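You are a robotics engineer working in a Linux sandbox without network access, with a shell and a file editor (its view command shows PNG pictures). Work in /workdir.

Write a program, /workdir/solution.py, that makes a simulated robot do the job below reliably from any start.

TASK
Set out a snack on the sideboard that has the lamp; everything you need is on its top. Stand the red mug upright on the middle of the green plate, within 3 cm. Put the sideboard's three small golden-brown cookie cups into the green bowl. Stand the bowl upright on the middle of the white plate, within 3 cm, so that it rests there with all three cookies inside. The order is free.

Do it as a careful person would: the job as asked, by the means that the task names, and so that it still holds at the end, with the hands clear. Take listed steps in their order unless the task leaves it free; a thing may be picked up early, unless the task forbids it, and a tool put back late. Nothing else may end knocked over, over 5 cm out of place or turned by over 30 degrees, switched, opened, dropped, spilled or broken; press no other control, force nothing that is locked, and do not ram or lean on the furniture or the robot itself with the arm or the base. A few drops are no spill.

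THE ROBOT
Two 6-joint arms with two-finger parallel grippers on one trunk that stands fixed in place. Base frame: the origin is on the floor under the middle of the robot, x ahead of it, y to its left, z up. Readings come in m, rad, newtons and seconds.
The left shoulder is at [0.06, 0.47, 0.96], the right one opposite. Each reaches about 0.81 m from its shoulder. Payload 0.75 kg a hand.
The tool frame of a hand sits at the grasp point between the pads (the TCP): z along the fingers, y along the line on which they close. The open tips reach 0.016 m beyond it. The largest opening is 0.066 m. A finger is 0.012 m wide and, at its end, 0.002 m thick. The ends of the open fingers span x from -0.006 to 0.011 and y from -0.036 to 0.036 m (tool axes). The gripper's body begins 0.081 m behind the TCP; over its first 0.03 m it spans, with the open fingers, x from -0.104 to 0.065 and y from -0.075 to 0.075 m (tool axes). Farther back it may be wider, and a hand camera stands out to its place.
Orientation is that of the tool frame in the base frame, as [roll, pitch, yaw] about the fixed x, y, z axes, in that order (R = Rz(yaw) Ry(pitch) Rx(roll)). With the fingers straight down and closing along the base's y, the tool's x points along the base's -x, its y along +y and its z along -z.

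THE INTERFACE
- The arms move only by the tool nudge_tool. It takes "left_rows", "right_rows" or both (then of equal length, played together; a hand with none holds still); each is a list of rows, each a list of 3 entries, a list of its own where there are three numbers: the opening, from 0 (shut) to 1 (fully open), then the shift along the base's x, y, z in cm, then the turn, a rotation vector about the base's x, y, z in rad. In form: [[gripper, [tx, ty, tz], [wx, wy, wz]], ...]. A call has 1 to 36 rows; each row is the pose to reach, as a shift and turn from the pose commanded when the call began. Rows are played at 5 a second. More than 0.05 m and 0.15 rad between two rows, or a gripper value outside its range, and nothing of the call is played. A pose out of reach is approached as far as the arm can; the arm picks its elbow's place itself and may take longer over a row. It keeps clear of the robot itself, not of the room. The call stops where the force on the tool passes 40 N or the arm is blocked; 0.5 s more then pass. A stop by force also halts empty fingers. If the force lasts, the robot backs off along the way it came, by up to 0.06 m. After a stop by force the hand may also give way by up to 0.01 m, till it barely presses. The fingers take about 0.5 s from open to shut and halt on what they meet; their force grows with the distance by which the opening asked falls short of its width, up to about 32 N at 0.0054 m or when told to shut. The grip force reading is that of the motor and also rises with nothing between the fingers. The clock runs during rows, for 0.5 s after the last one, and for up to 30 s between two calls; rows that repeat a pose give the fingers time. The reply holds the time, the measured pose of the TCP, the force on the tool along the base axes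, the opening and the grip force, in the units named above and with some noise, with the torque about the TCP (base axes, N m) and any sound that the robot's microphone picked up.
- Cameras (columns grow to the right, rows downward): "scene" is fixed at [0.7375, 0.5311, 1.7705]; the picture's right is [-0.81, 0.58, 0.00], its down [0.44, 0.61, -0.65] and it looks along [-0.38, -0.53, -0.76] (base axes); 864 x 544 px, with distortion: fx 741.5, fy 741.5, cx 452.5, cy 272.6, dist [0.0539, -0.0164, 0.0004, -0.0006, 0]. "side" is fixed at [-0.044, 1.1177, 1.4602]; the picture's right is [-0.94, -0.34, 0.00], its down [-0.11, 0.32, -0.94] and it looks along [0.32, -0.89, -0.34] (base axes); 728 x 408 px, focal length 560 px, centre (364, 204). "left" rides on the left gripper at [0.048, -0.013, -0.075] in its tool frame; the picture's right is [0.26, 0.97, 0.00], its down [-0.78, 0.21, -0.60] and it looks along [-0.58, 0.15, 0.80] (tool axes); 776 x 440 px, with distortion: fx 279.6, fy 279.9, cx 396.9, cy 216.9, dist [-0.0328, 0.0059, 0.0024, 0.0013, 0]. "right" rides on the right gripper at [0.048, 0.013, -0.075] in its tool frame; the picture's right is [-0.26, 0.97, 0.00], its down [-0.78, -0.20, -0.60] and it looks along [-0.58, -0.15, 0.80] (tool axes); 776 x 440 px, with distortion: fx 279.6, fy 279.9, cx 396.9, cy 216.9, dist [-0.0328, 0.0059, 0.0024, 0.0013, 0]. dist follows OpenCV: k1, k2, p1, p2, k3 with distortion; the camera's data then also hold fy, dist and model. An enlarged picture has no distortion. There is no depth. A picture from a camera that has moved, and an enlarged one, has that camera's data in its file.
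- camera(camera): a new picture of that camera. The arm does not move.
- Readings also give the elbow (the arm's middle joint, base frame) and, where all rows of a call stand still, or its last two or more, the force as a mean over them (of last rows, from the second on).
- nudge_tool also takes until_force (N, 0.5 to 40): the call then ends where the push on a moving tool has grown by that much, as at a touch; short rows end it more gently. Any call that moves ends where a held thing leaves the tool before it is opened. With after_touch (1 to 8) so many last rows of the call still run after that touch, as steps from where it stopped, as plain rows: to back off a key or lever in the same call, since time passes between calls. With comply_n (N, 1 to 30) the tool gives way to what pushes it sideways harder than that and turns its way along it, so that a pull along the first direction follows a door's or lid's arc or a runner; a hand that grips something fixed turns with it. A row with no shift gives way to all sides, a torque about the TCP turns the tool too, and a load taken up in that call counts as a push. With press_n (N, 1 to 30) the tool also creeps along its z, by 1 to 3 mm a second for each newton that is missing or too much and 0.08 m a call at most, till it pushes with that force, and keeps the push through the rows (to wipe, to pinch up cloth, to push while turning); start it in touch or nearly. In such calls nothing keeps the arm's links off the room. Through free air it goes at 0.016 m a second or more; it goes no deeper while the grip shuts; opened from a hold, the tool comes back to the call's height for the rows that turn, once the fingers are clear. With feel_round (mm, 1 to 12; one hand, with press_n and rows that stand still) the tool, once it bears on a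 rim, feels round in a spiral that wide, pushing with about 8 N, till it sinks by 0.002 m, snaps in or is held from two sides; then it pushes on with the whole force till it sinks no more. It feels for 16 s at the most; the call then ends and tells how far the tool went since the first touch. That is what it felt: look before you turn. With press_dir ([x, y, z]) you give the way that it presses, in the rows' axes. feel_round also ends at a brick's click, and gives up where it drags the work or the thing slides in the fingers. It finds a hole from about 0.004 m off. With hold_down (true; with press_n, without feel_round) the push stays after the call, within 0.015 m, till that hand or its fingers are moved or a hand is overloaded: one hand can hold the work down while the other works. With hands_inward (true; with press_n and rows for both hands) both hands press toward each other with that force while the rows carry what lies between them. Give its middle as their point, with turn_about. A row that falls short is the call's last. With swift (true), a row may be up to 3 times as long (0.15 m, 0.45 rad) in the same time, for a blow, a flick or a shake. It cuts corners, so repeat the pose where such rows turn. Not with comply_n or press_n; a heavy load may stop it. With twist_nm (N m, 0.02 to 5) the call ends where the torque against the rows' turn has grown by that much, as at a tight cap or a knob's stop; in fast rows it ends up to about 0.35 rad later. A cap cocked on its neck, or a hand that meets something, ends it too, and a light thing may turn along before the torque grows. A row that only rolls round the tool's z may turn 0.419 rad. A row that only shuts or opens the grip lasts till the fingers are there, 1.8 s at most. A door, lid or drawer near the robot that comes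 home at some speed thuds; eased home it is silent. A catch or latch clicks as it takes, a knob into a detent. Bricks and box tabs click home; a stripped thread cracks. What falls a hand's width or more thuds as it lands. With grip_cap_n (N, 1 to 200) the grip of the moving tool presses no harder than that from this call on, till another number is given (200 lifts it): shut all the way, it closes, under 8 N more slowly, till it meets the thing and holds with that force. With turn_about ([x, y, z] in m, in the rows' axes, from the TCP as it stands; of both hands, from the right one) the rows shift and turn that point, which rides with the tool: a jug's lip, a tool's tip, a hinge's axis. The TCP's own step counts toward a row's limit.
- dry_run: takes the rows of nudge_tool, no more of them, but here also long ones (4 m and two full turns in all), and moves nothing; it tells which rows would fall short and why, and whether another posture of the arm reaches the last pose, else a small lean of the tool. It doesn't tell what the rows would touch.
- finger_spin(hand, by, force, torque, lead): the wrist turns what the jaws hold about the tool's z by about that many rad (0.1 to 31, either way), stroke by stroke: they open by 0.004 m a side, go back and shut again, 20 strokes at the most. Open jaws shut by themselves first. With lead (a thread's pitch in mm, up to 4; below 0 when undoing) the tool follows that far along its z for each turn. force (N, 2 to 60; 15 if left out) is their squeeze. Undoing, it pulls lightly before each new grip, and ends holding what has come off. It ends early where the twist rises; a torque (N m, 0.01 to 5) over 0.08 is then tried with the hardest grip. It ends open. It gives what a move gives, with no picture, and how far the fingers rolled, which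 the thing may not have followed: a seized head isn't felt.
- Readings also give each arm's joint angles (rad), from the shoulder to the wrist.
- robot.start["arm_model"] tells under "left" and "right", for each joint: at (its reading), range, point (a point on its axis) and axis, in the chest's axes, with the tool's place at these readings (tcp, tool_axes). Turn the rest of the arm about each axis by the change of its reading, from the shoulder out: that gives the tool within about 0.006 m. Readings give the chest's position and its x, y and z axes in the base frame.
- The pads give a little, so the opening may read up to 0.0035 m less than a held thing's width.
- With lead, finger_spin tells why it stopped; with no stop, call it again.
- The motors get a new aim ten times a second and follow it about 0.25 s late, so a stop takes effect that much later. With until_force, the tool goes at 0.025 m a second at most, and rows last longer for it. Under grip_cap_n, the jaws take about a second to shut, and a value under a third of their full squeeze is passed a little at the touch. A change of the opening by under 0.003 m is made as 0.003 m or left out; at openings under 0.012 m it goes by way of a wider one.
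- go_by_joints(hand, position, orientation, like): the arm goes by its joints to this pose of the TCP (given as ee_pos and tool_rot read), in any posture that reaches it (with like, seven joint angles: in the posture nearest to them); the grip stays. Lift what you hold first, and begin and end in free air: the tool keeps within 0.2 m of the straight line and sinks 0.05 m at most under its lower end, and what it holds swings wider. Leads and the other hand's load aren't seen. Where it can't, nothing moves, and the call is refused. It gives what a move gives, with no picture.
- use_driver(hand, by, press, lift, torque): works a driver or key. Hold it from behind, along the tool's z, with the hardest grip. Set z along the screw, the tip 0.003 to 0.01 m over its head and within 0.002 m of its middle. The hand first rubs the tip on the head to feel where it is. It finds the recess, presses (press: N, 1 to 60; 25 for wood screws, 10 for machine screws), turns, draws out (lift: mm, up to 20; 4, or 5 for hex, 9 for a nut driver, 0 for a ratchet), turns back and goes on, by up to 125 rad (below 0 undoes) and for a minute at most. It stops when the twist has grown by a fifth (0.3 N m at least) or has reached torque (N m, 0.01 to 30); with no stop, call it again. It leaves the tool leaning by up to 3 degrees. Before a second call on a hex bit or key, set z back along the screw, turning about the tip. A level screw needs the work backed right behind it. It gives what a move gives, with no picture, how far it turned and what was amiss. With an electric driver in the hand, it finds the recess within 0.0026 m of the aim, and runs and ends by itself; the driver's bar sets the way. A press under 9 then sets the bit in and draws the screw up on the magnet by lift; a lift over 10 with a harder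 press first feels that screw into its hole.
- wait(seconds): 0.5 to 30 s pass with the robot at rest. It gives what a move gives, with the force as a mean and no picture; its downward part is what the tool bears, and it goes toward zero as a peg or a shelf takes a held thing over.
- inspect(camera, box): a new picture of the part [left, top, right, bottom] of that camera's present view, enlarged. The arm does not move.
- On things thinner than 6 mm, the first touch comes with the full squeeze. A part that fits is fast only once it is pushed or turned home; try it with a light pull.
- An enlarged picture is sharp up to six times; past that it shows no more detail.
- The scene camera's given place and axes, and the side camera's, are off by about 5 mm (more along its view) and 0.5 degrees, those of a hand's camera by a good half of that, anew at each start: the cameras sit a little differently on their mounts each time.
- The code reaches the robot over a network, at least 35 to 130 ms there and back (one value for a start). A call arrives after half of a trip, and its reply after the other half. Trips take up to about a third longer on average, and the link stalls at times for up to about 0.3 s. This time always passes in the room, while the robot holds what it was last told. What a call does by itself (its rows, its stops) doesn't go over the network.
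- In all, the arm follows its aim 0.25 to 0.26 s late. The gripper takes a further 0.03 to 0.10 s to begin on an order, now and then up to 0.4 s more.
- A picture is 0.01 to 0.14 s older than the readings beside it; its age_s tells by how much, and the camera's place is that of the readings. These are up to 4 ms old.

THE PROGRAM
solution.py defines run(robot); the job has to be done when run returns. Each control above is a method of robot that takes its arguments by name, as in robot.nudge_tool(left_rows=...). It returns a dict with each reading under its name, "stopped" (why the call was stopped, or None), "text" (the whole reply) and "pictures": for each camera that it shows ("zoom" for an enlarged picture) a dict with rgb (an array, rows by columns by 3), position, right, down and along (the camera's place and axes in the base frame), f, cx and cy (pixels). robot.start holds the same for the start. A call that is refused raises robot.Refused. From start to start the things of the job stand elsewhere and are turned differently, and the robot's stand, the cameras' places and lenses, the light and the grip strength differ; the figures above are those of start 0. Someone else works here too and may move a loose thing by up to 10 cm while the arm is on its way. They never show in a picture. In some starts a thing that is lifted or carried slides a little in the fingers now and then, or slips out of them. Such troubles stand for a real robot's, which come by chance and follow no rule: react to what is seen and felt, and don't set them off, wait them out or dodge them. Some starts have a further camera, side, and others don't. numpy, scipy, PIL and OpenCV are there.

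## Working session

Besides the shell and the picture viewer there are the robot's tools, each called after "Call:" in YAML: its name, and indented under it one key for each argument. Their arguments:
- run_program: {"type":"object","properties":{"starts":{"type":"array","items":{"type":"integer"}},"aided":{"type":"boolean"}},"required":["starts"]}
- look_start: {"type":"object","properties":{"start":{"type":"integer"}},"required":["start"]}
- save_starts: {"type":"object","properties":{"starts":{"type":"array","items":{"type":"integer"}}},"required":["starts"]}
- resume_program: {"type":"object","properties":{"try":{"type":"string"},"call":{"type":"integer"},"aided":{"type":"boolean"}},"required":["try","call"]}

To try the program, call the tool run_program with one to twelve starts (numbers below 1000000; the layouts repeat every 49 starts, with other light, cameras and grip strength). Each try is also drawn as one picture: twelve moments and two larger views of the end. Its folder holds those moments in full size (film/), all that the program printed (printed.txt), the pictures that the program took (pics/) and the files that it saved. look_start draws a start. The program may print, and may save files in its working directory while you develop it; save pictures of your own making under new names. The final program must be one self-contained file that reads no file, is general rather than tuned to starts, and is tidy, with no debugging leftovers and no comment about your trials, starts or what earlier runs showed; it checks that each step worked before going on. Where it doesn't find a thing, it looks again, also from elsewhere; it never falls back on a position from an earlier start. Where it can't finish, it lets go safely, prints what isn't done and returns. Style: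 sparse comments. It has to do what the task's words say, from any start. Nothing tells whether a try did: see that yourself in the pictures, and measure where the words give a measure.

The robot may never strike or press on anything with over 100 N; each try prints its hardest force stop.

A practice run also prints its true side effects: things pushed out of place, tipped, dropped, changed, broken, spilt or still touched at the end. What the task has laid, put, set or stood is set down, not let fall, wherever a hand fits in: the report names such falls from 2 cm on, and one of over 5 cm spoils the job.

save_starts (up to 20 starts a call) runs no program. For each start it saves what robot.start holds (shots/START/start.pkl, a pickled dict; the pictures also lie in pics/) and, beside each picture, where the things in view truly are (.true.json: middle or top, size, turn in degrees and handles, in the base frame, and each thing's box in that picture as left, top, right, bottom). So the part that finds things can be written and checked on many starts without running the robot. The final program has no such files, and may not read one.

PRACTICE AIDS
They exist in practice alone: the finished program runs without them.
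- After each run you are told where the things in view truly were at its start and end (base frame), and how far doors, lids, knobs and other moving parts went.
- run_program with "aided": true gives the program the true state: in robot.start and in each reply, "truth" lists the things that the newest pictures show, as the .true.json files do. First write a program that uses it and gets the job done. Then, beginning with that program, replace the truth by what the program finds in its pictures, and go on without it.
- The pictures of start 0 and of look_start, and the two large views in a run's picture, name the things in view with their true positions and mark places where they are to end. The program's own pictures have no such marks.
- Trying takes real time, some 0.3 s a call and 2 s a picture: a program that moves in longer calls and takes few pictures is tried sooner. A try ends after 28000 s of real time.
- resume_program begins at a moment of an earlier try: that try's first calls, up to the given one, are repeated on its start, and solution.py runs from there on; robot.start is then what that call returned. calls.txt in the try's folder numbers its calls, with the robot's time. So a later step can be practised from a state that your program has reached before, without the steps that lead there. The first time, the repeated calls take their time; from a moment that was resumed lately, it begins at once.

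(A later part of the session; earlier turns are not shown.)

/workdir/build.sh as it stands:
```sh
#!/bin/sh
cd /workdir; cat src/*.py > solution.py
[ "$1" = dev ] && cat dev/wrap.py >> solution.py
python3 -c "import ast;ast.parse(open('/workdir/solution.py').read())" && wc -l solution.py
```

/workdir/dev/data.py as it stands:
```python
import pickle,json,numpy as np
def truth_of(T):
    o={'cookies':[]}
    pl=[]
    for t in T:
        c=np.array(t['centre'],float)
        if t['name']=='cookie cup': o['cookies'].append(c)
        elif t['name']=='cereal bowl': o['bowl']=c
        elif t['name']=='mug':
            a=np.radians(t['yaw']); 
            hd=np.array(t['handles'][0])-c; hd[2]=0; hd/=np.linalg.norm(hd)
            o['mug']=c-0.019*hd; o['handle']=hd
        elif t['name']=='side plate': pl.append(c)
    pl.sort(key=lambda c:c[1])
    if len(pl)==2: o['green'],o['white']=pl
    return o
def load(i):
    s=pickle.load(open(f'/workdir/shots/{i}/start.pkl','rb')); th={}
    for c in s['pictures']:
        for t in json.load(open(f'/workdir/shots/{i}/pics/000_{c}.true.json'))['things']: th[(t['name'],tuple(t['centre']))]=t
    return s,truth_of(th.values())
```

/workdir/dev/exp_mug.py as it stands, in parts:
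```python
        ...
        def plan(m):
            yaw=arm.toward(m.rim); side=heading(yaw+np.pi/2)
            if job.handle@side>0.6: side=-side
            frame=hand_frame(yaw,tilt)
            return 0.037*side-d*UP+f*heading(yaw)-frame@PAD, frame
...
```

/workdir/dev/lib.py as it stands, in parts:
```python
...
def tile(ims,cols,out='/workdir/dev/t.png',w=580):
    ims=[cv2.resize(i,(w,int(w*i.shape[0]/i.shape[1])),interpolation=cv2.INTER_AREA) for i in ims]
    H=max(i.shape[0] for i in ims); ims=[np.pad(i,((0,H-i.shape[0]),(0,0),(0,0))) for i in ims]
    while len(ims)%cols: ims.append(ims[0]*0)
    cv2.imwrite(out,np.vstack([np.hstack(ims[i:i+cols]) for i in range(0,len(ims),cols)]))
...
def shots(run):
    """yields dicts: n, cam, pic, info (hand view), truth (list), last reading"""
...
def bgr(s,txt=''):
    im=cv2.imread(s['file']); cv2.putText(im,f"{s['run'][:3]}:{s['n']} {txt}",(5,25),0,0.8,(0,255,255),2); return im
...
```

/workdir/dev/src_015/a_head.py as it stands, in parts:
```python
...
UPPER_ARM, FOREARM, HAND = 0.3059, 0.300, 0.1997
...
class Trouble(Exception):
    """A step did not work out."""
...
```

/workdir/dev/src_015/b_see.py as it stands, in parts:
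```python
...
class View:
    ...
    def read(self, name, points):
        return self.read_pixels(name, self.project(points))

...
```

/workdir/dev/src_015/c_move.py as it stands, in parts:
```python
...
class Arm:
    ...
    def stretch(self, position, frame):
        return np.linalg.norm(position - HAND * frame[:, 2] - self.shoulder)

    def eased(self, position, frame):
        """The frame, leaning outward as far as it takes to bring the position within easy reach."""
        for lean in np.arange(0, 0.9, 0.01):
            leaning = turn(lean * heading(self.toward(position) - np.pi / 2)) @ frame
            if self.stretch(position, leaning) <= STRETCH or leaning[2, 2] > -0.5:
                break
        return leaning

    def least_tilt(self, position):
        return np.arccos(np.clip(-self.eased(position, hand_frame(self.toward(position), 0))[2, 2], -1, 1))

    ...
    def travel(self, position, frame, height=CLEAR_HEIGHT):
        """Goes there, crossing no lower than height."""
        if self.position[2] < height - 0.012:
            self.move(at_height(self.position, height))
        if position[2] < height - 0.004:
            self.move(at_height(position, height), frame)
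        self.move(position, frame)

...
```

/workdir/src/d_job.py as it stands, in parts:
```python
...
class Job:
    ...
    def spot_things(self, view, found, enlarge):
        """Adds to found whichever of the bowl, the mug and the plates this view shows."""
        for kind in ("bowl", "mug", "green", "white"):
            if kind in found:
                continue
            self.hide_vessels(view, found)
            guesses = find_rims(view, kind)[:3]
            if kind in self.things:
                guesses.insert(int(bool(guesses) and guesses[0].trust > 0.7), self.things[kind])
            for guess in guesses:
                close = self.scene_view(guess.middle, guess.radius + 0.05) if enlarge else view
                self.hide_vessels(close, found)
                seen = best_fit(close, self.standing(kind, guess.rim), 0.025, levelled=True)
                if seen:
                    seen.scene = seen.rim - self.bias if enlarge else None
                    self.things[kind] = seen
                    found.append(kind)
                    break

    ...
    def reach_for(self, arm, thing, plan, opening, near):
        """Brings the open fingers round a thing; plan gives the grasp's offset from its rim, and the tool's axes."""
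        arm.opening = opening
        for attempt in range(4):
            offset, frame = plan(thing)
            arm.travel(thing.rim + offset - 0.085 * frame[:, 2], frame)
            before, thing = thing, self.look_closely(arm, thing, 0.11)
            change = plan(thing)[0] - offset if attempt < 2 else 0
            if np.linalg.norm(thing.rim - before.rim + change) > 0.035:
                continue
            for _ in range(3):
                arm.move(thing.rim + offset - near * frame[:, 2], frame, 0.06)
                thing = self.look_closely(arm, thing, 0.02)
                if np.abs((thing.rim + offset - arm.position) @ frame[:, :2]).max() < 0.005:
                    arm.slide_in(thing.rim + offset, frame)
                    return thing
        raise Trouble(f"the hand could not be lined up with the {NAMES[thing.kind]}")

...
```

Call:
run_program:
  starts: [1,3,5,20]
  aided: true

```text
start 1: the program ran to its end; ended at 435 s after 366 calls; force stops 0; side effects: none; picture: runs/017_start1/film.png
truly, at the start (base frame, m): mug middle [0.396, -0.159, 0.947], turned -90.0 degrees; side plate middle [0.6, -0.185, 0.91], turned -90.0 degrees; cookie cup middle [0.394, 0.133, 0.92], turned -102.0 degrees; cereal bowl middle [0.43, 0.0, 0.934], turned -90.0 degrees; cookie cup middle [0.465, 0.121, 0.921], turned -96.0 degrees; cookie cup middle [0.387, 0.225, 0.92], turned -163.0 degrees; side plate middle [0.61, 0.02, 0.911], turned -90.0 degrees; lamp knob middle [0.399, 0.514, 0.985], turned to 90.0 degrees (shut 0.0, open 90.0)
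truly, at the end (base frame, m): mug middle [0.621, -0.188, 0.954], turned -9.0 degrees; side plate middle [0.601, -0.185, 0.91], turned -90.0 degrees; cookie cup middle [0.394, 0.133, 0.92], turned -102.0 degrees; cereal bowl middle [0.43, 0.0, 0.934], turned -90.0 degrees; cookie cup middle [0.465, 0.121, 0.921], turned -96.0 degrees; cookie cup middle [0.387, 0.225, 0.92], turned -163.0 degrees; side plate middle [0.61, 0.02, 0.911], turned -90.0 degrees; lamp knob middle [0.399, 0.514, 0.985], turned to 90.0 degrees (shut 0.0, open 90.0); table lamp middle [0.399, 0.602, 1.075], turned -90.0 degrees
truly, parts that move: lamp knob turns from 0 (shut) to 90 (open) degrees: 90 at the start, 90 to 90 on the way, 90 at the end; right sideboard drawer slides from 0 (shut) to 340 (open) mm: 0 at the start, 0 to 0 on the way, 0 at the end
@19 FAULT mode0 cap3 off174 z0.987 tilt15 gap5.0
@74 CYCLE doneTrue tilt0 at[601 -182 954] off3 plate moved0
@116 FAULT mode1 cap1 off41 z0.956 tilt11 gap5.0
@117 Looking again: the mug slid in the fingers.
@156 CYCLE doneTrue tilt0 at[609 -198 954] off16 plate moved0
@194 FAULT mode0 cap2 off120 z0.989 tilt6 gap6.0
@219 CYCLE doneTrue tilt0 at[616 -189 954] off16 plate moved0
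@263 FAULT mode1 cap2 off143 z0.959 tilt15 gap0.0
@263 Looking again: the right hand lost what it held.
@305 CYCLE doneTrue tilt0 at[615 -183 954] off14 plate moved1
@340 FAULT mode0 cap1 off151 z0.989 tilt6 gap6.0
@366 CYCLE doneTrue tilt0 at[621 -188 954] off20 plate moved1
@366 Not done: the three cookies in the bowl.
@366 Not done: the bowl on the middle of the white plate.
@366 END 366 calls 433s real 699

start 3: the program ran to its end; ended at 506 s after 294 calls; force stops 0; side effects: mug red tipped; mug was let fall 3 cm into its place; picture: runs/017_start3/film.png
truly, at the start (base frame, m): mug middle [0.376, -0.187, 0.947], turned -90.0 degrees; side plate middle [0.55, -0.135, 0.91], turned -90.0 degrees; cookie cup middle [0.342, 0.184, 0.92], turned -77.0 degrees; cereal bowl middle [0.335, 0.013, 0.934], turned 61.0 degrees; cookie cup middle [0.39, 0.288, 0.921], turned 36.0 degrees; cookie cup middle [0.346, 0.377, 0.92], turned 26.0 degrees; side plate middle [0.56, 0.07, 0.911], turned -90.0 degrees; table lamp cord middle [0.597, 0.178, 0.913]; lamp knob middle [0.349, 0.564, 0.985], turned to 90.0 degrees (shut 0.0, open 90.0)
truly, at the end (base frame, m): mug middle [0.451, -0.192, 0.943], turned -53.0 degrees; side plate middle [0.55, -0.135, 0.91], turned -90.0 degrees; cookie cup middle [0.342, 0.184, 0.92], turned -77.0 degrees; cereal bowl middle [0.335, 0.013, 0.934], turned 61.0 degrees; cookie cup middle [0.39, 0.288, 0.921], turned 36.0 degrees; cookie cup middle [0.346, 0.377, 0.92], turned 26.0 degrees; side plate middle [0.56, 0.07, 0.911], turned -90.0 degrees; table lamp middle [0.349, 0.652, 1.075], turned -90.0 degrees; table lamp plug middle [0.805, -0.17, 1.06], turned -90.0 degrees; right sideboard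 drawer middle [0.472, 0.016, 0.761], slid to 0.0 (shut 0.0, open 0.34); table lamp cord middle [0.597, 0.178, 0.913]
truly, parts that move: lamp knob turns from 0 (shut) to 90 (open) degrees: 90 at the start, 90 to 90 on the way, 90 at the end; right sideboard drawer slides from 0 (shut) to 340 (open) mm: 0 at the start, 0 to 0 on the way, 0 at the end
@23 FAULT mode0 cap1 off80 z0.995 tilt12 gap4.6
@74 CYCLE doneTrue tilt0 at[549 -140 954] off5 plate moved0
@112 FAULT mode1 cap1 off120 z0.943 tilt54 gap0.0
@112 Looking again: the right hand lost what it held.
@138 Looking again: the mug is not to be seen.
@156 Looking again: the mug is not where it was.
@182 Looking again: the mug is not where it was.
@201 Looking again: the mug is not where it was.
@225 Looking again: the mug is not to be seen.
@248 Looking again: the mug is not to be seen.
@271 Looking again: the mug is not to be seen.
@271 CYCLE doneFalse tilt54 at[451 -192 943] off114 plate moved0
@294 Not done: the three cookies in the bowl.
@294 Not done: the bowl on the middle of the white plate.
@294 Not done: the mug on the middle of the green plate.
@294 END 294 calls 506s real 983

start 5: the program ran to its end; ended at 63 s after 51 calls; force stops 0; side effects: none; picture: runs/017_start5/film.png
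truly, at the start (base frame, m): mug middle [0.324, -0.122, 0.947], turned -90.0 degrees; side plate middle [0.51, -0.148, 0.91], turned -178.0 degrees; cookie cup middle [0.308, 0.179, 0.92], turned -16.0 degrees; cereal bowl middle [0.38, 0.05, 0.934], turned -90.0 degrees; cookie cup middle [0.401, 0.176, 0.921], turned 58.0 degrees; cookie cup middle [0.343, 0.359, 0.92], turned 61.0 degrees; side plate middle [0.56, 0.07, 0.911], turned -90.0 degrees; table lamp cord middle [0.597, 0.178, 0.913]; lamp knob middle [0.349, 0.564, 0.985], turned to 90.0 degrees (shut 0.0, open 90.0)
truly, at the end (base frame, m): mug middle [0.508, -0.121, 0.954], turned -176.0 degrees; side plate middle [0.51, -0.148, 0.91], turned -178.0 degrees; cookie cup middle [0.308, 0.179, 0.92], turned -16.0 degrees; cereal bowl middle [0.38, 0.05, 0.934], turned -90.0 degrees; cookie cup middle [0.401, 0.176, 0.921], turned 58.0 degrees; cookie cup middle [0.343, 0.359, 0.92], turned 61.0 degrees; side plate middle [0.56, 0.07, 0.911], turned -90.0 degrees; lamp knob middle [0.349, 0.564, 0.985], turned to 90.0 degrees (shut 0.0, open 90.0); right sideboard drawer middle [0.472, 0.016, 0.761], slid to 0.0 (shut 0.0, open 0.34); table lamp plug middle [0.805, -0.17, 1.06], turned -90.0 degrees; table lamp cord middle [0.597, 0.178, 0.913]; table lamp middle [0.349, 0.652, 1.075], turned -90.0 degrees
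truly, parts that move: lamp knob turns from 0 (shut) to 90 (open) degrees: 90 at the start, 90 to 90 on the way, 90 at the end; right sideboard drawer slides from 0 (shut) to 340 (open) mm: 0 at the start, 0 to 0 on the way, 0 at the end
@21 FAULT mode0 cap3 off94 z0.985 tilt6 gap5.3
@43 CYCLE doneTrue tilt0 at[505 -159 954] off12 plate moved0
@51 !!STOP stopped in row 1 (right hand): the held thing left the tool; the commanded pose is now the measured one
Traceback (most recent call last):
  File "solution.py", line 1173, in run
    try: _run(_Proxy(robot))
         ~~~~^^^^^^^^^^^^^^^
  File "solution.py", line 1220, in _run
    _back(job,kind,home)
    ~~~~~^^^^^^^^^^^^^^^
  File "solution.py", line 1210, in _back
    arm.move(at_height(home-fr@held,z+0.04),fr); arm.move(at_height(arm.position,z+0.004),fr,0.04); arm.lower(z-0.02,0.008); arm.release(); job.survey()
    ~~~~~~~~^^^^^^^^^^^^^^^^^^^^^^^^^^^^^^^^^^^
  File "solution.py", line 1143, in w
    o=fn(self,*a,**k); after(self,o,*a,**k); return o
  File "solution.py", line 586, in move
    self.check_hold()
    ~~~~~~~~~~~~~~~^^
  File "solution.py", line 626, in check_hold
    raise Trouble(f"the {self.name} hand lost what it held")
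<run_path>.Trouble: the right hand lost what it held
@51 CRASH Traceback (most recent call last):
  File "solution.py", line 1173, in run
    try: _run(_Proxy(robot))
         ~~~~^^^^^^^^^^^^^^^
  File "solution.py", line 1220, in _run
    _back(job,kind,home)
    ~~~~~^^^^^^^^^^^^^^^
  File "solution.py", line 1210, in _back
    arm.move(at_height(home-fr@held,z+0.04),fr); arm.move(at_height(arm.position,z+0.004),fr,0.04); arm.lower(z-0.02,0.008); arm.relea
@51 END 51 calls 63s real 101

start 20: the program ran to its end; ended at 513 s after 349 calls; force stops 0; side effects: none; picture: runs/017_start20/film.png
truly, at the start (base frame, m): mug middle [0.41, -0.233, 0.947], turned -90.0 degrees; side plate middle [0.6, -0.185, 0.91], turned -90.0 degrees; cookie cup middle [0.341, 0.128, 0.92], turned 86.0 degrees; cereal bowl middle [0.389, -0.052, 0.934], turned -65.0 degrees; cookie cup middle [0.468, 0.188, 0.921], turned -116.0 degrees; cookie cup middle [0.389, 0.275, 0.92], turned -97.0 degrees; side plate middle [0.61, 0.02, 0.911], turned -90.0 degrees
truly, at the end (base frame, m): mug middle [0.609, -0.182, 0.954], turned -7.0 degrees; side plate middle [0.6, -0.185, 0.91], turned -90.0 degrees; cookie cup middle [0.341, 0.128, 0.92], turned 86.0 degrees; cereal bowl middle [0.389, -0.052, 0.934], turned -65.0 degrees; cookie cup middle [0.468, 0.188, 0.921], turned -116.0 degrees; cookie cup middle [0.389, 0.275, 0.92], turned -97.0 degrees; side plate middle [0.61, 0.02, 0.911], turned -90.0 degrees; lamp knob middle [0.399, 0.514, 0.985], turned to 90.0 degrees (shut 0.0, open 90.0); table lamp middle [0.399, 0.602, 1.075], turned -90.0 degrees
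truly, parts that move: lamp knob turns from 0 (shut) to 90 (open) degrees: 90 at the start, 90 to 90 on the way, 90 at the end; right sideboard drawer slides from 0 (shut) to 340 (open) mm: 0 at the start, 0 to 0 on the way, 0 at the end
@21 FAULT mode0 cap2 off85 z0.983 tilt10 gap5.9
@42 CYCLE doneTrue tilt0 at[595 -193 954] off9 plate moved0
@78 FAULT mode1 cap3 off144 z0.947 tilt0 gap0.0
@78 Looking again: the right hand lost what it held.
@122 CYCLE doneTrue tilt0 at[603 -201 954] off16 plate moved0
@159 FAULT mode0 cap3 off86 z0.985 tilt6 gap5.9
@182 CYCLE doneTrue tilt0 at[606 -200 954] off16 plate moved0
@218 FAULT mode1 cap2 off182 z0.947 tilt0 gap0.0
@218 Looking again: the right hand lost what it held.
@262 CYCLE doneTrue tilt0 at[603 -192 954] off8 plate moved0
@304 FAULT mode0 cap1 off23 z0.99 tilt10 gap4.3
@349 CYCLE doneTrue tilt0 at[609 -182 954] off9 plate moved0
@349 Not done: the three cookies in the bowl.
@349 Not done: the bowl on the middle of the white plate.
@349 END 349 calls 510s real 783
```

```bash
cd /workdir; for r in runs/016_start36 runs/016_start15 runs/017_start1 runs/017_start3 runs/017_start20; do echo $r; awk '/grip \(0, 200\)/{printf "\n  %s %s: ",$1,$5} /tracked/{split($0,a,"/"); split(a[2],b," "); printf "%s ",b[1]} /FAULT/{printf "F%s ",substr($2,5)} /held guess/{printf "| "} /SURVEY bias/{match($0,/mug\[[^]]*\]/); m=substr($0,RSTART,RLENGTH); match($0,/green\[[^]]*\]/); printf "%s %s ", m, substr($0,RSTART,RLENGTH)}' $r/log.txt | cut -c1-170 | head -14; echo; done
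```

```text
runs/016_start36
mug[346 -136 994] green[603 -174 919] mug[347 -147 994] green[604 -184 919] mug[348 -146 994] green[605 -183 919] 
  106 g9.7: | mug[347 -147 994] green[604 -184 919] 
  140 g6.4: 4 4 3 4 4 3 4 3 4 | mug[598 -171 1000] green[605 -183 919] 

runs/016_start15
mug[332 -95 994] green[551 -132 919] mug[328 -93 994] green[548 -130 919] 
  98 g8.8: | mug[327 -93 994] green[546 -130 919] 
  130 g6.5: 13 mug[312 -55 994] green[545 -130 919] 
  151 g5.4: 1 1 1 1 1 1 1 3 3 | mug[540 -122 1000] green[546 -130 919] 

runs/017_start1
mug[394 -142 994] green[600 -184 919] 
  15 g6.7: 5 F0 15 15 14 15 15 14 15 | mug[576 -170 1000] green[595 -187 919] 
  53 g5.3: 5 6 | mug[588 -170 1000] green[599 -186 919] 
  80 g6.0: mug[396 -134 994] green[598 -186 919] 
  104 g6.2: 3 3 3 3 3 F1 11 mug[562 -173 1000] green[598 -186 919] 
  134 g5.0: 6 6 6 | mug[589 -196 1000] green[598 -186 919] 
  162 g7.0: mug[389 -135 994] green[598 -185 919] 
  186 g6.7: 3 3 2 F0 6 6 6 6 7 | mug[596 -188 1000] green[598 -185 919] 
  229 g7.0: mug[386 -134 994] green[598 -185 919] 
  253 g7.2: 3 3 3 4 F1 mug[455 -137 994] green[599 -185 919] 
  277 g5.5: 9 9 9 9 9 9 | mug[595 -178 1000] green[599 -185 919] 
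  311 g5.5: mug[392 -135 994] green[599 -185 919] 
  334 g6.5: 3 3 F0 6 7 6 6 6 7 | mug[601 -188 1000] green[599 -185 919] 

runs/017_start3
mug[372 -176 994] green[545 -139 919] 
  15 g5.9: 7 7 6 F0 12 12 12 13 | mug[519 -117 1000] green[539 -135 919] 
  54 g4.2: 9 9 | mug[530 -127 1000] green[541 -136 919] 
  82 g5.8: mug[367 -172 994] green[542 -136 919] 
  106 g5.4: 5 5 F1  green[541 -136 919] mug[621 555 994] green[541 -136 919] mug[655 -130 994] green[541 -136 919] mug[623 556 994] green[541 -136 919]  green[541 -136 91

runs/017_start20
mug[416 -219 994] green[607 -191 919] 
  13 g6.6: 2 2 2 F0 10 10 10 11 | mug[592 -174 1000] green[600 -186 919] 
  49 g6.6: mug[412 -216 994] green[599 -187 919] 
  72 g6.2: 5 5 F1 mug[459 -214 994] green[600 -187 919] 
  94 g5.2: 5 6 6 6 6 6 | mug[591 -186 1000] green[599 -186 919] 
  128 g5.9: mug[420 -214 994] green[600 -187 919] 
  151 g6.2: 2 2 2 F0 6 6 6 6 | mug[591 -187 1000] green[599 -186 919] 
  190 g6.8: mug[415 -218 994] green[599 -187 919] 
  214 g7.2: 1 F1 mug[420 -216 994] green[599 -186 919] 
  232 g6.9: 2 1 1 1 1 1 2 | mug[588 -179 1000] green[599 -186 919] 
  268 g6.6: mug[418 -218 994] green[599 -186 919] 
  292 g7.3: 1 1 1 1 1 F0 10 12 | mug[576 -182 1000] green[599 -186 919] 
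  328 g6.5: 1 2 | mug[590 -179 1000] green[599 -186 919] 
```

```bash
cd /workdir; for r in runs/017_start1 runs/017_start3; do grep -m1 -B5 -A11 'held guess' $r/log.txt | cut -c1-130; grep -m2 SURVEY $r/log.txt | tail -1 | cut -c1-250; echo; done
```

```text
      ~31 mug [606 -193 986] tilt 15 d30
   31 38s r mv[583 -152 1019] e[1 1 -1] F[-24 -16 -12] g5.0
  32 tracked mug[598 -186 1031] tr0.84 tl15 e[-13 -11 -2]/15 drop 2 bottom 31
  33 fit mug[598 -186 1031] -> mug[594 -186 1031] tr0.98 tl15 e[-17 -11 -2]/15
  33 fit green[600 -184 919] -> green[595 -187 919] tr0.99 tl0 e[-5 -2 0]/0
  held guess foot[620 -174 940] used foot[619 -175 941] plate[595 -187 919]
      ~34 mug [587 -200 972] tilt 14 d25
   34 41s r mv[565 -157 1006] e[1 -2 -2] F[26 16 1] g5.0
      ~35 mug [584 -196 960] tilt 14 d13
   35 42s r mv[565 -157 993] e[-3 2 -0] F[26 15 1] g5.0
  39 lower [975 8] True at[561 -154 990]
      ~40 mug [591 -181 955] tilt 4 d16
  40 grip (0.42,) g28.1 f0.2 at[561 -154 990]
   41 48s r mv[539 -166 1045] e[2 2 0] F[4 3 -5] g28.1
  handle [-50 -87 0]
   42 52s r mv[267 -313 1090] e[-3 0 10] F[11 7 6] g28.1
  44 fit bowl[424 0 968] -> bowl[424 -2 968] tr0.99 tl0 e[-6 -2 -0]/0
47 SURVEY bias[-5 -3] bowl[424 -2 968] tr0.99 tl0 e[-6 -2 -0]/0 | mug[576 -170 1000] tr0.98 tl0 e[-6 -5 -1]/0 | green[595 -187 919] tr0.98 tl0 e[-5 -2 0]/0 | white[604 19 920] tr1.00 tl0 e[-6 -1 0]/1

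      ~29 mug [556 -149 994] tilt 13 d29
   29 36s r mv[526 -108 1018] e[1 -1 1] F[-20 -15 -10] g4.6
  30 tracked mug[547 -140 1035] tr0.84 tl11 e[-11 -10 -6]/13 drop 1 bottom 36
  31 fit mug[547 -140 1035] -> mug[536 -137 1035] tr0.98 tl13 e[-22 -7 -6]/13
  31 fit green[545 -139 919] -> green[539 -135 919] tr1.00 tl1 e[-11 -0 0]/0
  held guess foot[563 -132 943] used foot[560 -131 944] plate[539 -135 919]
      ~32 mug [539 -146 981] tilt 11 d22
   32 39s r mv[510 -106 1005] e[0 0 0] F[22 18 2] g4.6
      ~33 mug [536 -144 970] tilt 11 d12
   33 40s r mv[510 -106 989] e[-2 1 5] F[13 9 0] g4.6
      ~34 mug [536 -145 964] tilt 11 d6
  38 lower [971 8] True at[507 -104 983]
      ~39 mug [540 -129 955] tilt 3 d16
  39 grip (0.42,) g27.7 f0.3 at[507 -105 979]
   40 47s r mv[492 -116 1036] e[-1 1 0] F[1 1 -8] g27.5
  handle [-38 -92 0]
   41 51s r mv[267 -313 1090] e[-4 -1 7] F[8 7 5] g27.5
46 SURVEY bias[-6 4] bowl[325 11 968] tr1.00 tl0 e[-10 -2 -0]/0 | mug[519 -117 1000] tr1.00 tl0 e[-10 -3 -1]/0 | green[539 -135 919] tr0.99 tl1 e[-11 -0 0]/0 | white[548 68 920] tr1.00 tl0 e[-12 -2 0]/1
```

```bash
cd /workdir; grep -E 'fit mug.*-> mug' runs/017_start3/log.txt | tail -8 | cut -c1-120; grep -A3 'mug\[621 555 994\] tr' runs/017_start3/log.txt | grep ' r mv' | cut -c1-100; cd dev; cat > t23.py <<'E'
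from lib import *
S=shots('017_start3')
z=[s for s in S if s['n']>112 and s['cam']=='scene'][:3]
r=[s for s in S if s['n']>112 and s['cam']=='right'][:2]
tile([bgr(s) for s in [z[0],z[2]]+r],2,w=500)
E
python3 t23.py
```

```text
  31 fit mug[547 -140 1035] -> mug[536 -137 1035] tr0.98 tl13 e[-22 -7 -6]/13
  44 fit mug[520 -120 1000] -> mug[519 -117 1000] tr1.00 tl0 e[-10 -3 -1]/0
  59 fit mug[541 -139 1029] -> mug[532 -137 1029] tr0.98 tl8 e[-15 -4 -9]/9
  72 fit mug[530 -130 1000] -> mug[530 -127 1000] tr1.00 tl0 e[-9 -3 -1]/0
  96 fit mug[370 -165 994] -> mug[367 -172 994] tr0.98 tl1 e[-6 -4 0]/0
  152 fit mug[615 550 994] -> mug[621 555 994] tr0.56 tl1 e[183 733 4]/54
  180 fit mug[665 -130 994] -> mug[655 -130 994] tr0.64 tl2 e[217 48 4]/54
  197 fit mug[615 550 994] -> mug[623 556 994] tr0.56 tl1 e[185 734 4]/54
   155 229s r mv[576 549 1061] e[-181 -505 15] F[1 2 4] g29.0
```

View /workdir/dev/t.png

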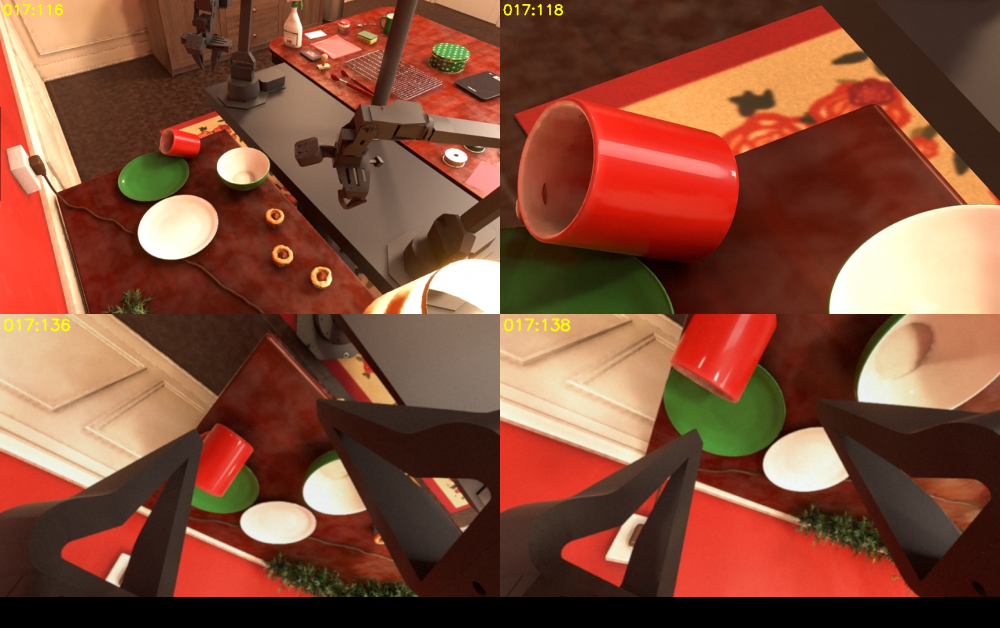

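```bash
cd /workdir; python3 - <<'E'
p='src/d_job.py'; s=open(p).read()
s=s.replace('''                if seen:
                    seen.scene''','''                if seen and (enlarge or seen.trust > 0.7):
                    seen.scene''')
s=s.replace('''            offset, frame = plan(thing)
            arm.travel(''','''            offset, frame = plan(thing)
            arm.check_reach(thing.rim + offset, frame)
            arm.travel(''')
open(p,'w').write(s)
p='src/c_move.py'; s=open(p).read()
s=s.replace('''    def least_tilt(''','''    def check_reach(self, position, frame):
        if self.stretch(position, self.eased(position, frame)) > UPPER_ARM + FOREARM:
            raise Trouble(f"the {self.name} arm does not reach that far")

    def least_tilt(''')
open(p,'w').write(s)
E
./build.sh dev; grep -h 'SURVEY bias' runs/01[3-6]*/log.txt | grep -o '[a-z]*\[[^]]*\] tr[0-9.]*' | sed 's/\[.*\]//' | sort | awk '{k=$1; if(!(k in n)||n[k]<8){printf "%s %s; ",$1,$2}; n[k]++}'; echo; grep -c . /dev/null; for r in runs/01[3-6]*; do grep -B1 'SURVEY bias' $r/log.txt | grep -q ' [lr] mv' && echo $r; done
```

```text
1183 solution.py
bowl tr0.79; bowl tr0.92; bowl tr0.93; bowl tr0.95; bowl tr0.95; bowl tr0.95; bowl tr0.95; bowl tr0.96; green tr0.95; green tr0.95; green tr0.95; green tr0.95; green tr0.95; green tr0.95; green tr0.95; green tr0.96; mug tr0.60; mug tr0.62; mug tr0.62; mug tr0.62; mug tr0.66; mug tr0.67; mug tr0.68; mug tr0.68; white tr0.77; white tr0.94; white tr0.95; white tr0.95; white tr0.96; white tr0.96; white tr0.96; white tr0.97; 
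0
```

Call:
run_program:
  starts: [70,71,72,73,74,75,76,77,78,79,80,81]
  aided: true

```text
start 70: the program ran to its end; ended at 347 s after 238 calls; force stops 0; side effects: none; picture: runs/018_start70/film.png
truly, at the start (base frame, m): mug middle [0.423, -0.083, 0.947], turned -90.0 degrees; side plate middle [0.6, -0.085, 0.91], turned -90.0 degrees; cookie cup middle [0.363, 0.23, 0.92], turned -87.0 degrees; cereal bowl middle [0.43, 0.1, 0.934], turned -90.0 degrees; cookie cup middle [0.438, 0.23, 0.921], turned 78.0 degrees; cookie cup middle [0.365, 0.368, 0.92], turned -122.0 degrees; side plate middle [0.61, 0.12, 0.911], turned -90.0 degrees; lamp knob middle [0.399, 0.614, 0.985], turned to 90.0 degrees (shut 0.0, open 90.0); table lamp cord middle [0.647, 0.228, 0.913]
truly, at the end (base frame, m): mug middle [0.644, -0.053, 0.958], turned -40.0 degrees; side plate middle [0.6, -0.085, 0.91], turned -90.0 degrees; cookie cup middle [0.632, 0.114, 0.94], turned -48.0 degrees; cereal bowl middle [0.609, 0.126, 0.941], turned -41.0 degrees; cookie cup middle [0.59, 0.128, 0.937], turned 107.0 degrees; cookie cup middle [0.626, 0.151, 0.947], turned -65.0 degrees; side plate middle [0.609, 0.12, 0.911], turned -90.0 degrees
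truly, parts that move: lamp knob turns from 0 (shut) to 90 (open) degrees: 90 at the start, 90 to 90 on the way, 90 at the end; right sideboard drawer slides from 0 (shut) to 340 (open) mm: 0 at the start, 0 to 0 on the way, 0 at the end; wide sideboard drawer slides from 0 (shut) to 340 (open) mm: 0 at the start, 0 to 0 on the way, 0 at the end
@157 Looking again: the mug slid in the fingers.
@175 Looking again: the mug is not where it was.
@186 Looking again: the mug is not where it was.
@197 Looking again: the mug is not where it was.
@207 Looking again: the mug is not where it was.
@220 Looking again: the mug is not where it was.
@231 Looking again: the mug is not where it was.
@238 Not done: the mug on the middle of the green plate.
@238 END 238 calls 344s real 754

start 71: the program ran to its end; ended at 217 s after 160 calls; force stops 0; side effects: none; picture: runs/018_start71/film.png
truly, at the start (base frame, m): mug middle [0.366, -0.188, 0.947], turned -90.0 degrees; side plate middle [0.604, -0.203, 0.91], turned 179.0 degrees; cookie cup middle [0.376, 0.165, 0.92], turned -175.0 degrees; cereal bowl middle [0.43, 0.0, 0.934], turned -90.0 degrees; cookie cup middle [0.443, 0.131, 0.921], turned 86.0 degrees; cookie cup middle [0.336, 0.281, 0.92], turned -141.0 degrees; side plate middle [0.61, 0.02, 0.911], turned -90.0 degrees; table lamp cord middle [0.647, 0.128, 0.913]
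truly, at the end (base frame, m): mug middle [0.599, -0.218, 0.954], turned -99.0 degrees; side plate middle [0.604, -0.203, 0.91], turned 179.0 degrees; cookie cup middle [0.586, 0.01, 0.94], turned 116.0 degrees; cereal bowl middle [0.602, 0.024, 0.941], turned -120.0 degrees; cookie cup middle [0.608, 0.044, 0.938], turned 38.0 degrees; cookie cup middle [0.629, 0.003, 0.949], turned -146.0 degrees; side plate middle [0.61, 0.02, 0.911], turned -90.0 degrees; lamp knob middle [0.399, 0.514, 0.985], turned to 90.0 degrees (shut 0.0, open 90.0); table lamp middle [0.399, 0.602, 1.075], turned -90.0 degrees
truly, parts that move: lamp knob turns from 0 (shut) to 90 (open) degrees: 90 at the start, 90 to 90 on the way, 90 at the end; right sideboard drawer slides from 0 (shut) to 340 (open) mm: 0 at the start, 0 to 0 on the way, 0 at the end; wide sideboard drawer slides from 0 (shut) to 340 (open) mm: 0 at the start, 0 to 0 on the way, 0 at the end
@160 END 160 calls 214s real 437

start 72: the program ran to its end; ended at 244 s after 183 calls; force stops 0; side effects: none; picture: runs/018_start72/film.png
truly, at the start (base frame, m): mug middle [0.342, -0.16, 0.947], turned -90.0 degrees; side plate middle [0.55, -0.135, 0.91], turned -90.0 degrees; cookie cup middle [0.298, 0.132, 0.92], turned 108.0 degrees; cereal bowl middle [0.355, 0.001, 0.934], turned 1.0 degrees; cookie cup middle [0.416, 0.292, 0.921], turned -11.0 degrees; cookie cup middle [0.321, 0.345, 0.92], turned -7.0 degrees; side plate middle [0.56, 0.07, 0.911], turned -90.0 degrees; table lamp cord middle [0.597, 0.178, 0.913]; lamp knob middle [0.349, 0.564, 0.985], turned to 90.0 degrees (shut 0.0, open 90.0)
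truly, at the end (base frame, m): mug middle [0.548, -0.152, 0.954], turned -94.0 degrees; side plate middle [0.55, -0.135, 0.91], turned -90.0 degrees; cookie cup middle [0.542, 0.071, 0.935], turned 165.0 degrees; cereal bowl middle [0.56, 0.071, 0.941], turned 59.0 degrees; cookie cup middle [0.581, 0.049, 0.947], turned -26.0 degrees; cookie cup middle [0.577, 0.097, 0.947], turned 78.0 degrees; side plate middle [0.56, 0.07, 0.911], turned -90.0 degrees; lamp knob middle [0.349, 0.564, 0.985], turned to 90.0 degrees (shut 0.0, open 90.0); table lamp middle [0.349, 0.652, 1.075], turned -90.0 degrees; table lamp cord middle [0.597, 0.178, 0.913]
truly, parts that move: lamp knob turns from 0 (shut) to 90 (open) degrees: 90 at the start, 90 to 90 on the way, 90 at the end; right sideboard drawer slides from 0 (shut) to 340 (open) mm: 0 at the start, 0 to 0 on the way, 0 at the end; wide sideboard drawer slides from 0 (shut) to 340 (open) mm: 0 at the start, 0 to 0 on the way, 0 at the end
@99 Looking again: the bowl slid in the fingers.
@183 END 183 calls 242s real 482

start 73: the program ran to its end; ended at 210 s after 154 calls; force stops 0; side effects: none; picture: runs/018_start73/film.png
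truly, at the start (base frame, m): mug middle [0.313, -0.198, 0.947], turned -90.0 degrees; side plate middle [0.55, -0.135, 0.91], turned -90.0 degrees; cookie cup middle [0.343, 0.173, 0.92], turned -6.0 degrees; cereal bowl middle [0.342, 0.023, 0.934], turned -164.0 degrees; cookie cup middle [0.417, 0.223, 0.921], turned -55.0 degrees; cookie cup middle [0.355, 0.301, 0.92], turned 88.0 degrees; side plate middle [0.56, 0.07, 0.911], turned -90.0 degrees; table lamp cord middle [0.597, 0.178, 0.913]; lamp knob middle [0.349, 0.564, 0.985], turned to 90.0 degrees (shut 0.0, open 90.0)
truly, at the end (base frame, m): mug middle [0.548, -0.143, 0.954], turned -89.0 degrees; side plate middle [0.55, -0.135, 0.91], turned -90.0 degrees; cookie cup middle [0.539, 0.068, 0.935], turned 48.0 degrees; cereal bowl middle [0.557, 0.068, 0.941], turned -101.0 degrees; cookie cup middle [0.578, 0.048, 0.947], turned -45.0 degrees; cookie cup middle [0.572, 0.095, 0.948], turned 173.0 degrees; side plate middle [0.56, 0.07, 0.911], turned -90.0 degrees; table lamp middle [0.349, 0.652, 1.075], turned -90.0 degrees; table lamp cord middle [0.597, 0.178, 0.913]
truly, parts that move: lamp knob turns from 0 (shut) to 90 (open) degrees: 90 at the start, 90 to 90 on the way, 90 at the end; right sideboard drawer slides from 0 (shut) to 340 (open) mm: 0 at the start, 0 to 0 on the way, 0 at the end
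@154 END 154 calls 207s real 407

start 74: the program ran to its end; ended at 209 s after 154 calls; force stops 0; side effects: none; picture: runs/018_start74/film.png
truly, at the start (base frame, m): mug middle [0.389, -0.247, 0.947], turned -90.0 degrees; side plate middle [0.6, -0.185, 0.91], turned -90.0 degrees; cookie cup middle [0.347, 0.115, 0.92], turned 178.0 degrees; cereal bowl middle [0.391, -0.033, 0.934], turned 109.0 degrees; cookie cup middle [0.427, 0.116, 0.921], turned -163.0 degrees; cookie cup middle [0.346, 0.217, 0.92], turned 92.0 degrees; side plate middle [0.61, 0.02, 0.911], turned -90.0 degrees
truly, at the end (base frame, m): mug middle [0.598, -0.196, 0.954], turned -91.0 degrees; side plate middle [0.6, -0.185, 0.91], turned -90.0 degrees; cookie cup middle [0.581, 0.018, 0.937], turned -123.0 degrees; cereal bowl middle [0.602, 0.022, 0.941], turned 169.0 degrees; cookie cup middle [0.614, 0.048, 0.947], turned -88.0 degrees; cookie cup middle [0.624, 0.006, 0.94], turned 92.0 degrees; side plate middle [0.61, 0.02, 0.911], turned -90.0 degrees; table lamp middle [0.399, 0.602, 1.075], turned -90.0 degrees
truly, parts that move: right sideboard drawer slides from 0 (shut) to 340 (open) mm: 0 at the start, 0 to 0 on the way, 0 at the end; wide sideboard drawer slides from 0 (shut) to 340 (open) mm: 0 at the start, 0 to 0 on the way, 0 at the end
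@154 END 154 calls 207s real 417

start 75: the program ran to its end; ended at 225 s after 167 calls; force stops 0; side effects: none; picture: runs/018_start75/film.png
truly, at the start (base frame, m): mug middle [0.317, -0.181, 0.947], turned -90.0 degrees; side plate middle [0.55, -0.135, 0.91], turned -90.0 degrees; cookie cup middle [0.285, 0.198, 0.92], turned 68.0 degrees; cereal bowl middle [0.327, 0.013, 0.934], turned 93.0 degrees; cookie cup middle [0.398, 0.253, 0.921], turned 160.0 degrees; cookie cup middle [0.306, 0.377, 0.92], turned 122.0 degrees; side plate middle [0.56, 0.07, 0.911], turned -90.0 degrees; table lamp cord middle [0.597, 0.178, 0.913]; lamp knob middle [0.349, 0.564, 0.985], turned to 90.0 degrees (shut 0.0, open 90.0)
truly, at the end (base frame, m): mug middle [0.543, -0.141, 0.954], turned -84.0 degrees; side plate middle [0.55, -0.135, 0.91], turned -90.0 degrees; cookie cup middle [0.562, 0.091, 0.935], turned 33.0 degrees; cereal bowl middle [0.562, 0.073, 0.941], turned 69.0 degrees; cookie cup middle [0.548, 0.047, 0.945], turned 57.0 degrees; cookie cup middle [0.592, 0.062, 0.949], turned 126.0 degrees; side plate middle [0.56, 0.07, 0.911], turned -90.0 degrees; lamp knob middle [0.349, 0.564, 0.985], turned to 90.0 degrees (shut 0.0, open 90.0); table lamp middle [0.349, 0.652, 1.075], turned -90.0 degrees; table lamp cord middle [0.597, 0.178, 0.913]
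truly, parts that move: lamp knob turns from 0 (shut) to 90 (open) degrees: 90 at the start, 90 to 90 on the way, 90 at the end; right sideboard drawer slides from 0 (shut) to 340 (open) mm: 0 at the start, 0 to 0 on the way, 0 at the end; wide sideboard drawer slides from 0 (shut) to 340 (open) mm: 0 at the start, 0 to 0 on the way, 0 at the end
@167 END 167 calls 223s real 454

start 76: the program ran to its end; ended at 436 s after 277 calls; force stops 0; side effects: mug red tipped; mug red was dropped, not set down; picture: runs/018_start76/film.png
truly, at the start (base frame, m): mug middle [0.292, -0.169, 0.947], turned -90.0 degrees; side plate middle [0.55, -0.135, 0.91], turned -90.0 degrees; cookie cup middle [0.338, 0.172, 0.92], turned 73.0 degrees; cereal bowl middle [0.347, 0.02, 0.934], turned -101.0 degrees; cookie cup middle [0.412, 0.228, 0.921], turned -117.0 degrees; cookie cup middle [0.31, 0.245, 0.92], turned -111.0 degrees; side plate middle [0.56, 0.07, 0.911], turned -90.0 degrees; table lamp cord middle [0.597, 0.178, 0.913]
truly, at the end (base frame, m): mug middle [0.306, -0.367, 0.031], turned -94.0 degrees; side plate middle [0.55, -0.135, 0.91], turned -90.0 degrees; cookie cup middle [0.544, 0.056, 0.935], turned 124.0 degrees; cereal bowl middle [0.56, 0.064, 0.941], turned -36.0 degrees; cookie cup middle [0.579, 0.085, 0.946], turned -34.0 degrees; cookie cup middle [0.583, 0.039, 0.95], turned -124.0 degrees; side plate middle [0.56, 0.07, 0.911], turned -90.0 degrees; lamp knob middle [0.349, 0.564, 0.985], turned to 90.0 degrees (shut 0.0, open 90.0); table lamp middle [0.349, 0.652, 1.075], turned -90.0 degrees; table lamp plug middle [0.805, -0.17, 1.06], turned -90.0 degrees; right sideboard drawer middle [0.472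, 0.016, 0.761], slid to -0.0 (shut 0.0, open 0.34); table lamp cord middle [0.597, 0.178, 0.913]
truly, parts that move: lamp knob turns from 0 (shut) to 90 (open) degrees: 90 at the start, 90 to 90 on the way, 90 at the end; right sideboard drawer slides from 0 (shut) to 340 (open) mm: 0 at the start, 0 to 0 on the way, -0 at the end
@59 Looking again: the cookie is not where it was.
@135 Looking again: the mug is not where it was.
@143 Looking again: the mug is not where it was.
@151 Looking again: the mug is not where it was.
@165 Looking again: the mug slid in the fingers.
@166 !!STOP stopped in row 1 (right hand): the held thing left the tool; the commanded pose is now the measured one
@166 Looking again: the right hand lost what it held.
@194 Looking again: the mug is not to be seen.
@214 Looking again: the mug is not to be seen.
@235 Looking again: the mug is not to be seen.
@256 Looking again: the mug is not to be seen.
@277 Not done: the mug on the middle of the green plate.
@277 END 277 calls 436s real 995

start 77: the program ran to its end; ended at 208 s after 150 calls; force stops 0; side effects: none; picture: runs/018_start77/film.png
truly, at the start (base frame, m): mug middle [0.43, -0.245, 0.947], turned -90.0 degrees; side plate middle [0.6, -0.185, 0.91], turned -90.0 degrees; cookie cup middle [0.344, 0.119, 0.92], turned -165.0 degrees; cereal bowl middle [0.43, 0.0, 0.934], turned -90.0 degrees; cookie cup middle [0.451, 0.116, 0.921], turned 87.0 degrees; cookie cup middle [0.337, 0.242, 0.92], turned 37.0 degrees; side plate middle [0.61, 0.02, 0.911], turned -90.0 degrees; lamp knob middle [0.399, 0.514, 0.985], turned to 90.0 degrees (shut 0.0, open 90.0)
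truly, at the end (base frame, m): mug middle [0.591, -0.191, 0.954], turned -92.0 degrees; side plate middle [0.6, -0.185, 0.91], turned -90.0 degrees; cookie cup middle [0.621, 0.043, 0.939], turned -47.0 degrees; cereal bowl middle [0.604, 0.027, 0.941], turned -49.0 degrees; cookie cup middle [0.586, 0.024, 0.935], turned 131.0 degrees; cookie cup middle [0.62, 0.0, 0.949], turned 10.0 degrees; side plate middle [0.61, 0.02, 0.911], turned -90.0 degrees
truly, parts that move: lamp knob turns from 0 (shut) to 90 (open) degrees: 90 at the start, 90 to 90 on the way, 90 at the end; right sideboard drawer slides from 0 (shut) to 340 (open) mm: 0 at the start, 0 to 0 on the way, 0 at the end; wide sideboard drawer slides from 0 (shut) to 340 (open) mm: 0 at the start, 0 to 0 on the way, 0 at the end
@150 END 150 calls 206s real 417

start 78: the program ran to its end; ended at 218 s after 153 calls; force stops 0; side effects: none; picture: runs/018_start78/film.png
truly, at the start (base frame, m): mug middle [0.355, -0.052, 0.947], turned -90.0 degrees; side plate middle [0.6, -0.085, 0.91], turned -90.0 degrees; cookie cup middle [0.344, 0.222, 0.92], turned -117.0 degrees; cereal bowl middle [0.43, 0.1, 0.934], turned -90.0 degrees; cookie cup middle [0.437, 0.214, 0.921], turned -1.0 degrees; cookie cup middle [0.388, 0.361, 0.92], turned -142.0 degrees; side plate middle [0.61, 0.12, 0.911], turned -90.0 degrees; table lamp cord middle [0.647, 0.228, 0.913]
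truly, at the end (base frame, m): mug middle [0.587, -0.097, 0.954], turned -85.0 degrees; side plate middle [0.6, -0.085, 0.91], turned -90.0 degrees; cookie cup middle [0.624, 0.146, 0.941], turned -16.0 degrees; cereal bowl middle [0.613, 0.12, 0.941], turned -31.0 degrees; cookie cup middle [0.598, 0.111, 0.936], turned 103.0 degrees; cookie cup middle [0.64, 0.104, 0.948], turned -171.0 degrees; side plate middle [0.61, 0.12, 0.911], turned -90.0 degrees; lamp knob middle [0.399, 0.614, 0.985], turned to 90.0 degrees (shut 0.0, open 90.0); table lamp middle [0.399, 0.702, 1.075], turned -90.0 degrees; table lamp cord middle [0.647, 0.228, 0.913]
truly, parts that move: lamp knob turns from 0 (shut) to 90 (open) degrees: 90 at the start, 90 to 90 on the way, 90 at the end; right sideboard drawer slides from 0 (shut) to 340 (open) mm: 0 at the start, 0 to 0 on the way, 0 at the end; wide sideboard drawer slides from 0 (shut) to 340 (open) mm: 0 at the start, 0 to 0 on the way, 0 at the end
@153 END 153 calls 216s real 448

start 79: the program ran to its end; ended at 235 s after 183 calls; force stops 0; side effects: none; picture: runs/018_start79/film.png
truly, at the start (base frame, m): mug middle [0.37, -0.217, 0.947], turned -90.0 degrees; side plate middle [0.6, -0.185, 0.91], turned -90.0 degrees; cookie cup middle [0.338, 0.113, 0.92], turned -134.0 degrees; cereal bowl middle [0.389, -0.022, 0.934], turned -172.0 degrees; cookie cup middle [0.466, 0.22, 0.921], turned 176.0 degrees; cookie cup middle [0.363, 0.241, 0.92], turned -162.0 degrees; side plate middle [0.61, 0.02, 0.911], turned -90.0 degrees; table lamp cord middle [0.647, 0.128, 0.913]
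truly, at the end (base frame, m): mug middle [0.37, -0.217, 0.947], turned -90.0 degrees; side plate middle [0.6, -0.185, 0.91], turned -90.0 degrees; cookie cup middle [0.588, 0.021, 0.935], turned -80.0 degrees; cereal bowl middle [0.606, 0.02, 0.941], turned -116.0 degrees; cookie cup middle [0.625, 0.044, 0.949], turned -109.0 degrees; cookie cup middle [0.628, -0.001, 0.946], turned -167.0 degrees; side plate middle [0.61, 0.02, 0.911], turned -90.0 degrees; lamp knob middle [0.399, 0.514, 0.985], turned to 90.0 degrees (shut 0.0, open 90.0); table lamp middle [0.399, 0.602, 1.075], turned -90.0 degrees
truly, parts that move: lamp knob turns from 0 (shut) to 90 (open) degrees: 90 at the start, 90 to 90 on the way, 90 at the end; right sideboard drawer slides from 0 (shut) to 340 (open) mm: 0 at the start, 0 to 0 on the way, 0 at the end; wide sideboard drawer slides from 0 (shut) to 340 (open) mm: 0 at the start, 0 to 0 on the way, 0 at the end
@121 Looking again: the mug is not where it was.
@129 Looking again: the mug is not where it was.
@137 Looking again: the mug is not where it was.
@145 Looking again: the mug is not where it was.
@153 Looking again: the mug is not where it was.
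@161 Looking again: the mug is not where it was.
@169 Looking again: the mug is not where it was.
@177 Looking again: the mug is not where it was.
@183 Not done: the mug on the middle of the green plate.
@183 END 183 calls 233s real 509

start 80: the program ran to its end; ended at 210 s after 153 calls; force stops 0; side effects: none; picture: runs/018_start80/film.png
truly, at the start (base frame, m): mug middle [0.336, -0.142, 0.947], turned -90.0 degrees; side plate middle [0.55, -0.135, 0.91], turned -90.0 degrees; cookie cup middle [0.338, 0.174, 0.92], turned -164.0 degrees; cereal bowl middle [0.38, 0.05, 0.934], turned -90.0 degrees; cookie cup middle [0.417, 0.243, 0.921], turned 74.0 degrees; cookie cup middle [0.344, 0.276, 0.92], turned 176.0 degrees; side plate middle [0.56, 0.07, 0.911], turned -90.0 degrees; table lamp cord middle [0.597, 0.178, 0.913]; lamp knob middle [0.349, 0.564, 0.985], turned to 90.0 degrees (shut 0.0, open 90.0); right sideboard drawer middle [0.472, 0.016, 0.761], slid to 0.0 (shut 0.0, open 0.34)
truly, at the end (base frame, m): mug middle [0.547, -0.145, 0.954], turned -105.0 degrees; side plate middle [0.55, -0.135, 0.91], turned -90.0 degrees; cookie cup middle [0.557, 0.094, 0.935], turned 160.0 degrees; cereal bowl middle [0.556, 0.076, 0.941], turned -118.0 degrees; cookie cup middle [0.538, 0.054, 0.946], turned -18.0 degrees; cookie cup middle [0.585, 0.061, 0.949], turned -178.0 degrees; side plate middle [0.56, 0.07, 0.911], turned -90.0 degrees; lamp knob middle [0.349, 0.564, 0.985], turned to 90.0 degrees (shut 0.0, open 90.0); table lamp middle [0.349, 0.652, 1.075], turned -90.0 degrees; table lamp cord middle [0.597, 0.178, 0.913]
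truly, parts that move: lamp knob turns from 0 (shut) to 90 (open) degrees: 90 at the start, 90 to 90 on the way, 90 at the end; right sideboard drawer slides from 0 (shut) to 340 (open) mm: 0 at the start, 0 to 0 on the way, 0 at the end
@153 END 153 calls 207s real 404

start 81: the program ran to its end; ended at 205 s after 153 calls; force stops 0; side effects: none; picture: runs/018_start81/film.png
truly, at the start (base frame, m): mug middle [0.343, -0.162, 0.947], turned -90.0 degrees; side plate middle [0.55, -0.135, 0.91], turned -90.0 degrees; cookie cup middle [0.32, 0.17, 0.92], turned -90.0 degrees; cereal bowl middle [0.323, 0.0, 0.934], turned -175.0 degrees; cookie cup middle [0.409, 0.228, 0.921], turned -95.0 degrees; cookie cup middle [0.314, 0.234, 0.92], turned 175.0 degrees; side plate middle [0.56, 0.07, 0.911], turned -90.0 degrees; table lamp cord middle [0.597, 0.178, 0.913]
truly, at the end (base frame, m): mug middle [0.536, -0.14, 0.954], turned -96.0 degrees; side plate middle [0.55, -0.135, 0.91], turned -90.0 degrees; cookie cup middle [0.545, 0.059, 0.935], turned -27.0 degrees; cereal bowl middle [0.561, 0.068, 0.941], turned -109.0 degrees; cookie cup middle [0.585, 0.045, 0.951], turned -119.0 degrees; cookie cup middle [0.574, 0.085, 0.938], turned -54.0 degrees; side plate middle [0.56, 0.07, 0.911], turned -90.0 degrees; lamp knob middle [0.349, 0.564, 0.985], turned to 90.0 degrees (shut 0.0, open 90.0); table lamp middle [0.349, 0.652, 1.075], turned -90.0 degrees
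truly, parts that move: lamp knob turns from 0 (shut) to 90 (open) degrees: 90 at the start, 90 to 90 on the way, 90 at the end; right sideboard drawer slides from 0 (shut) to 340 (open) mm: 0 at the start, 0 to 0 on the way, 0 at the end
@153 END 153 calls 203s real 412
```

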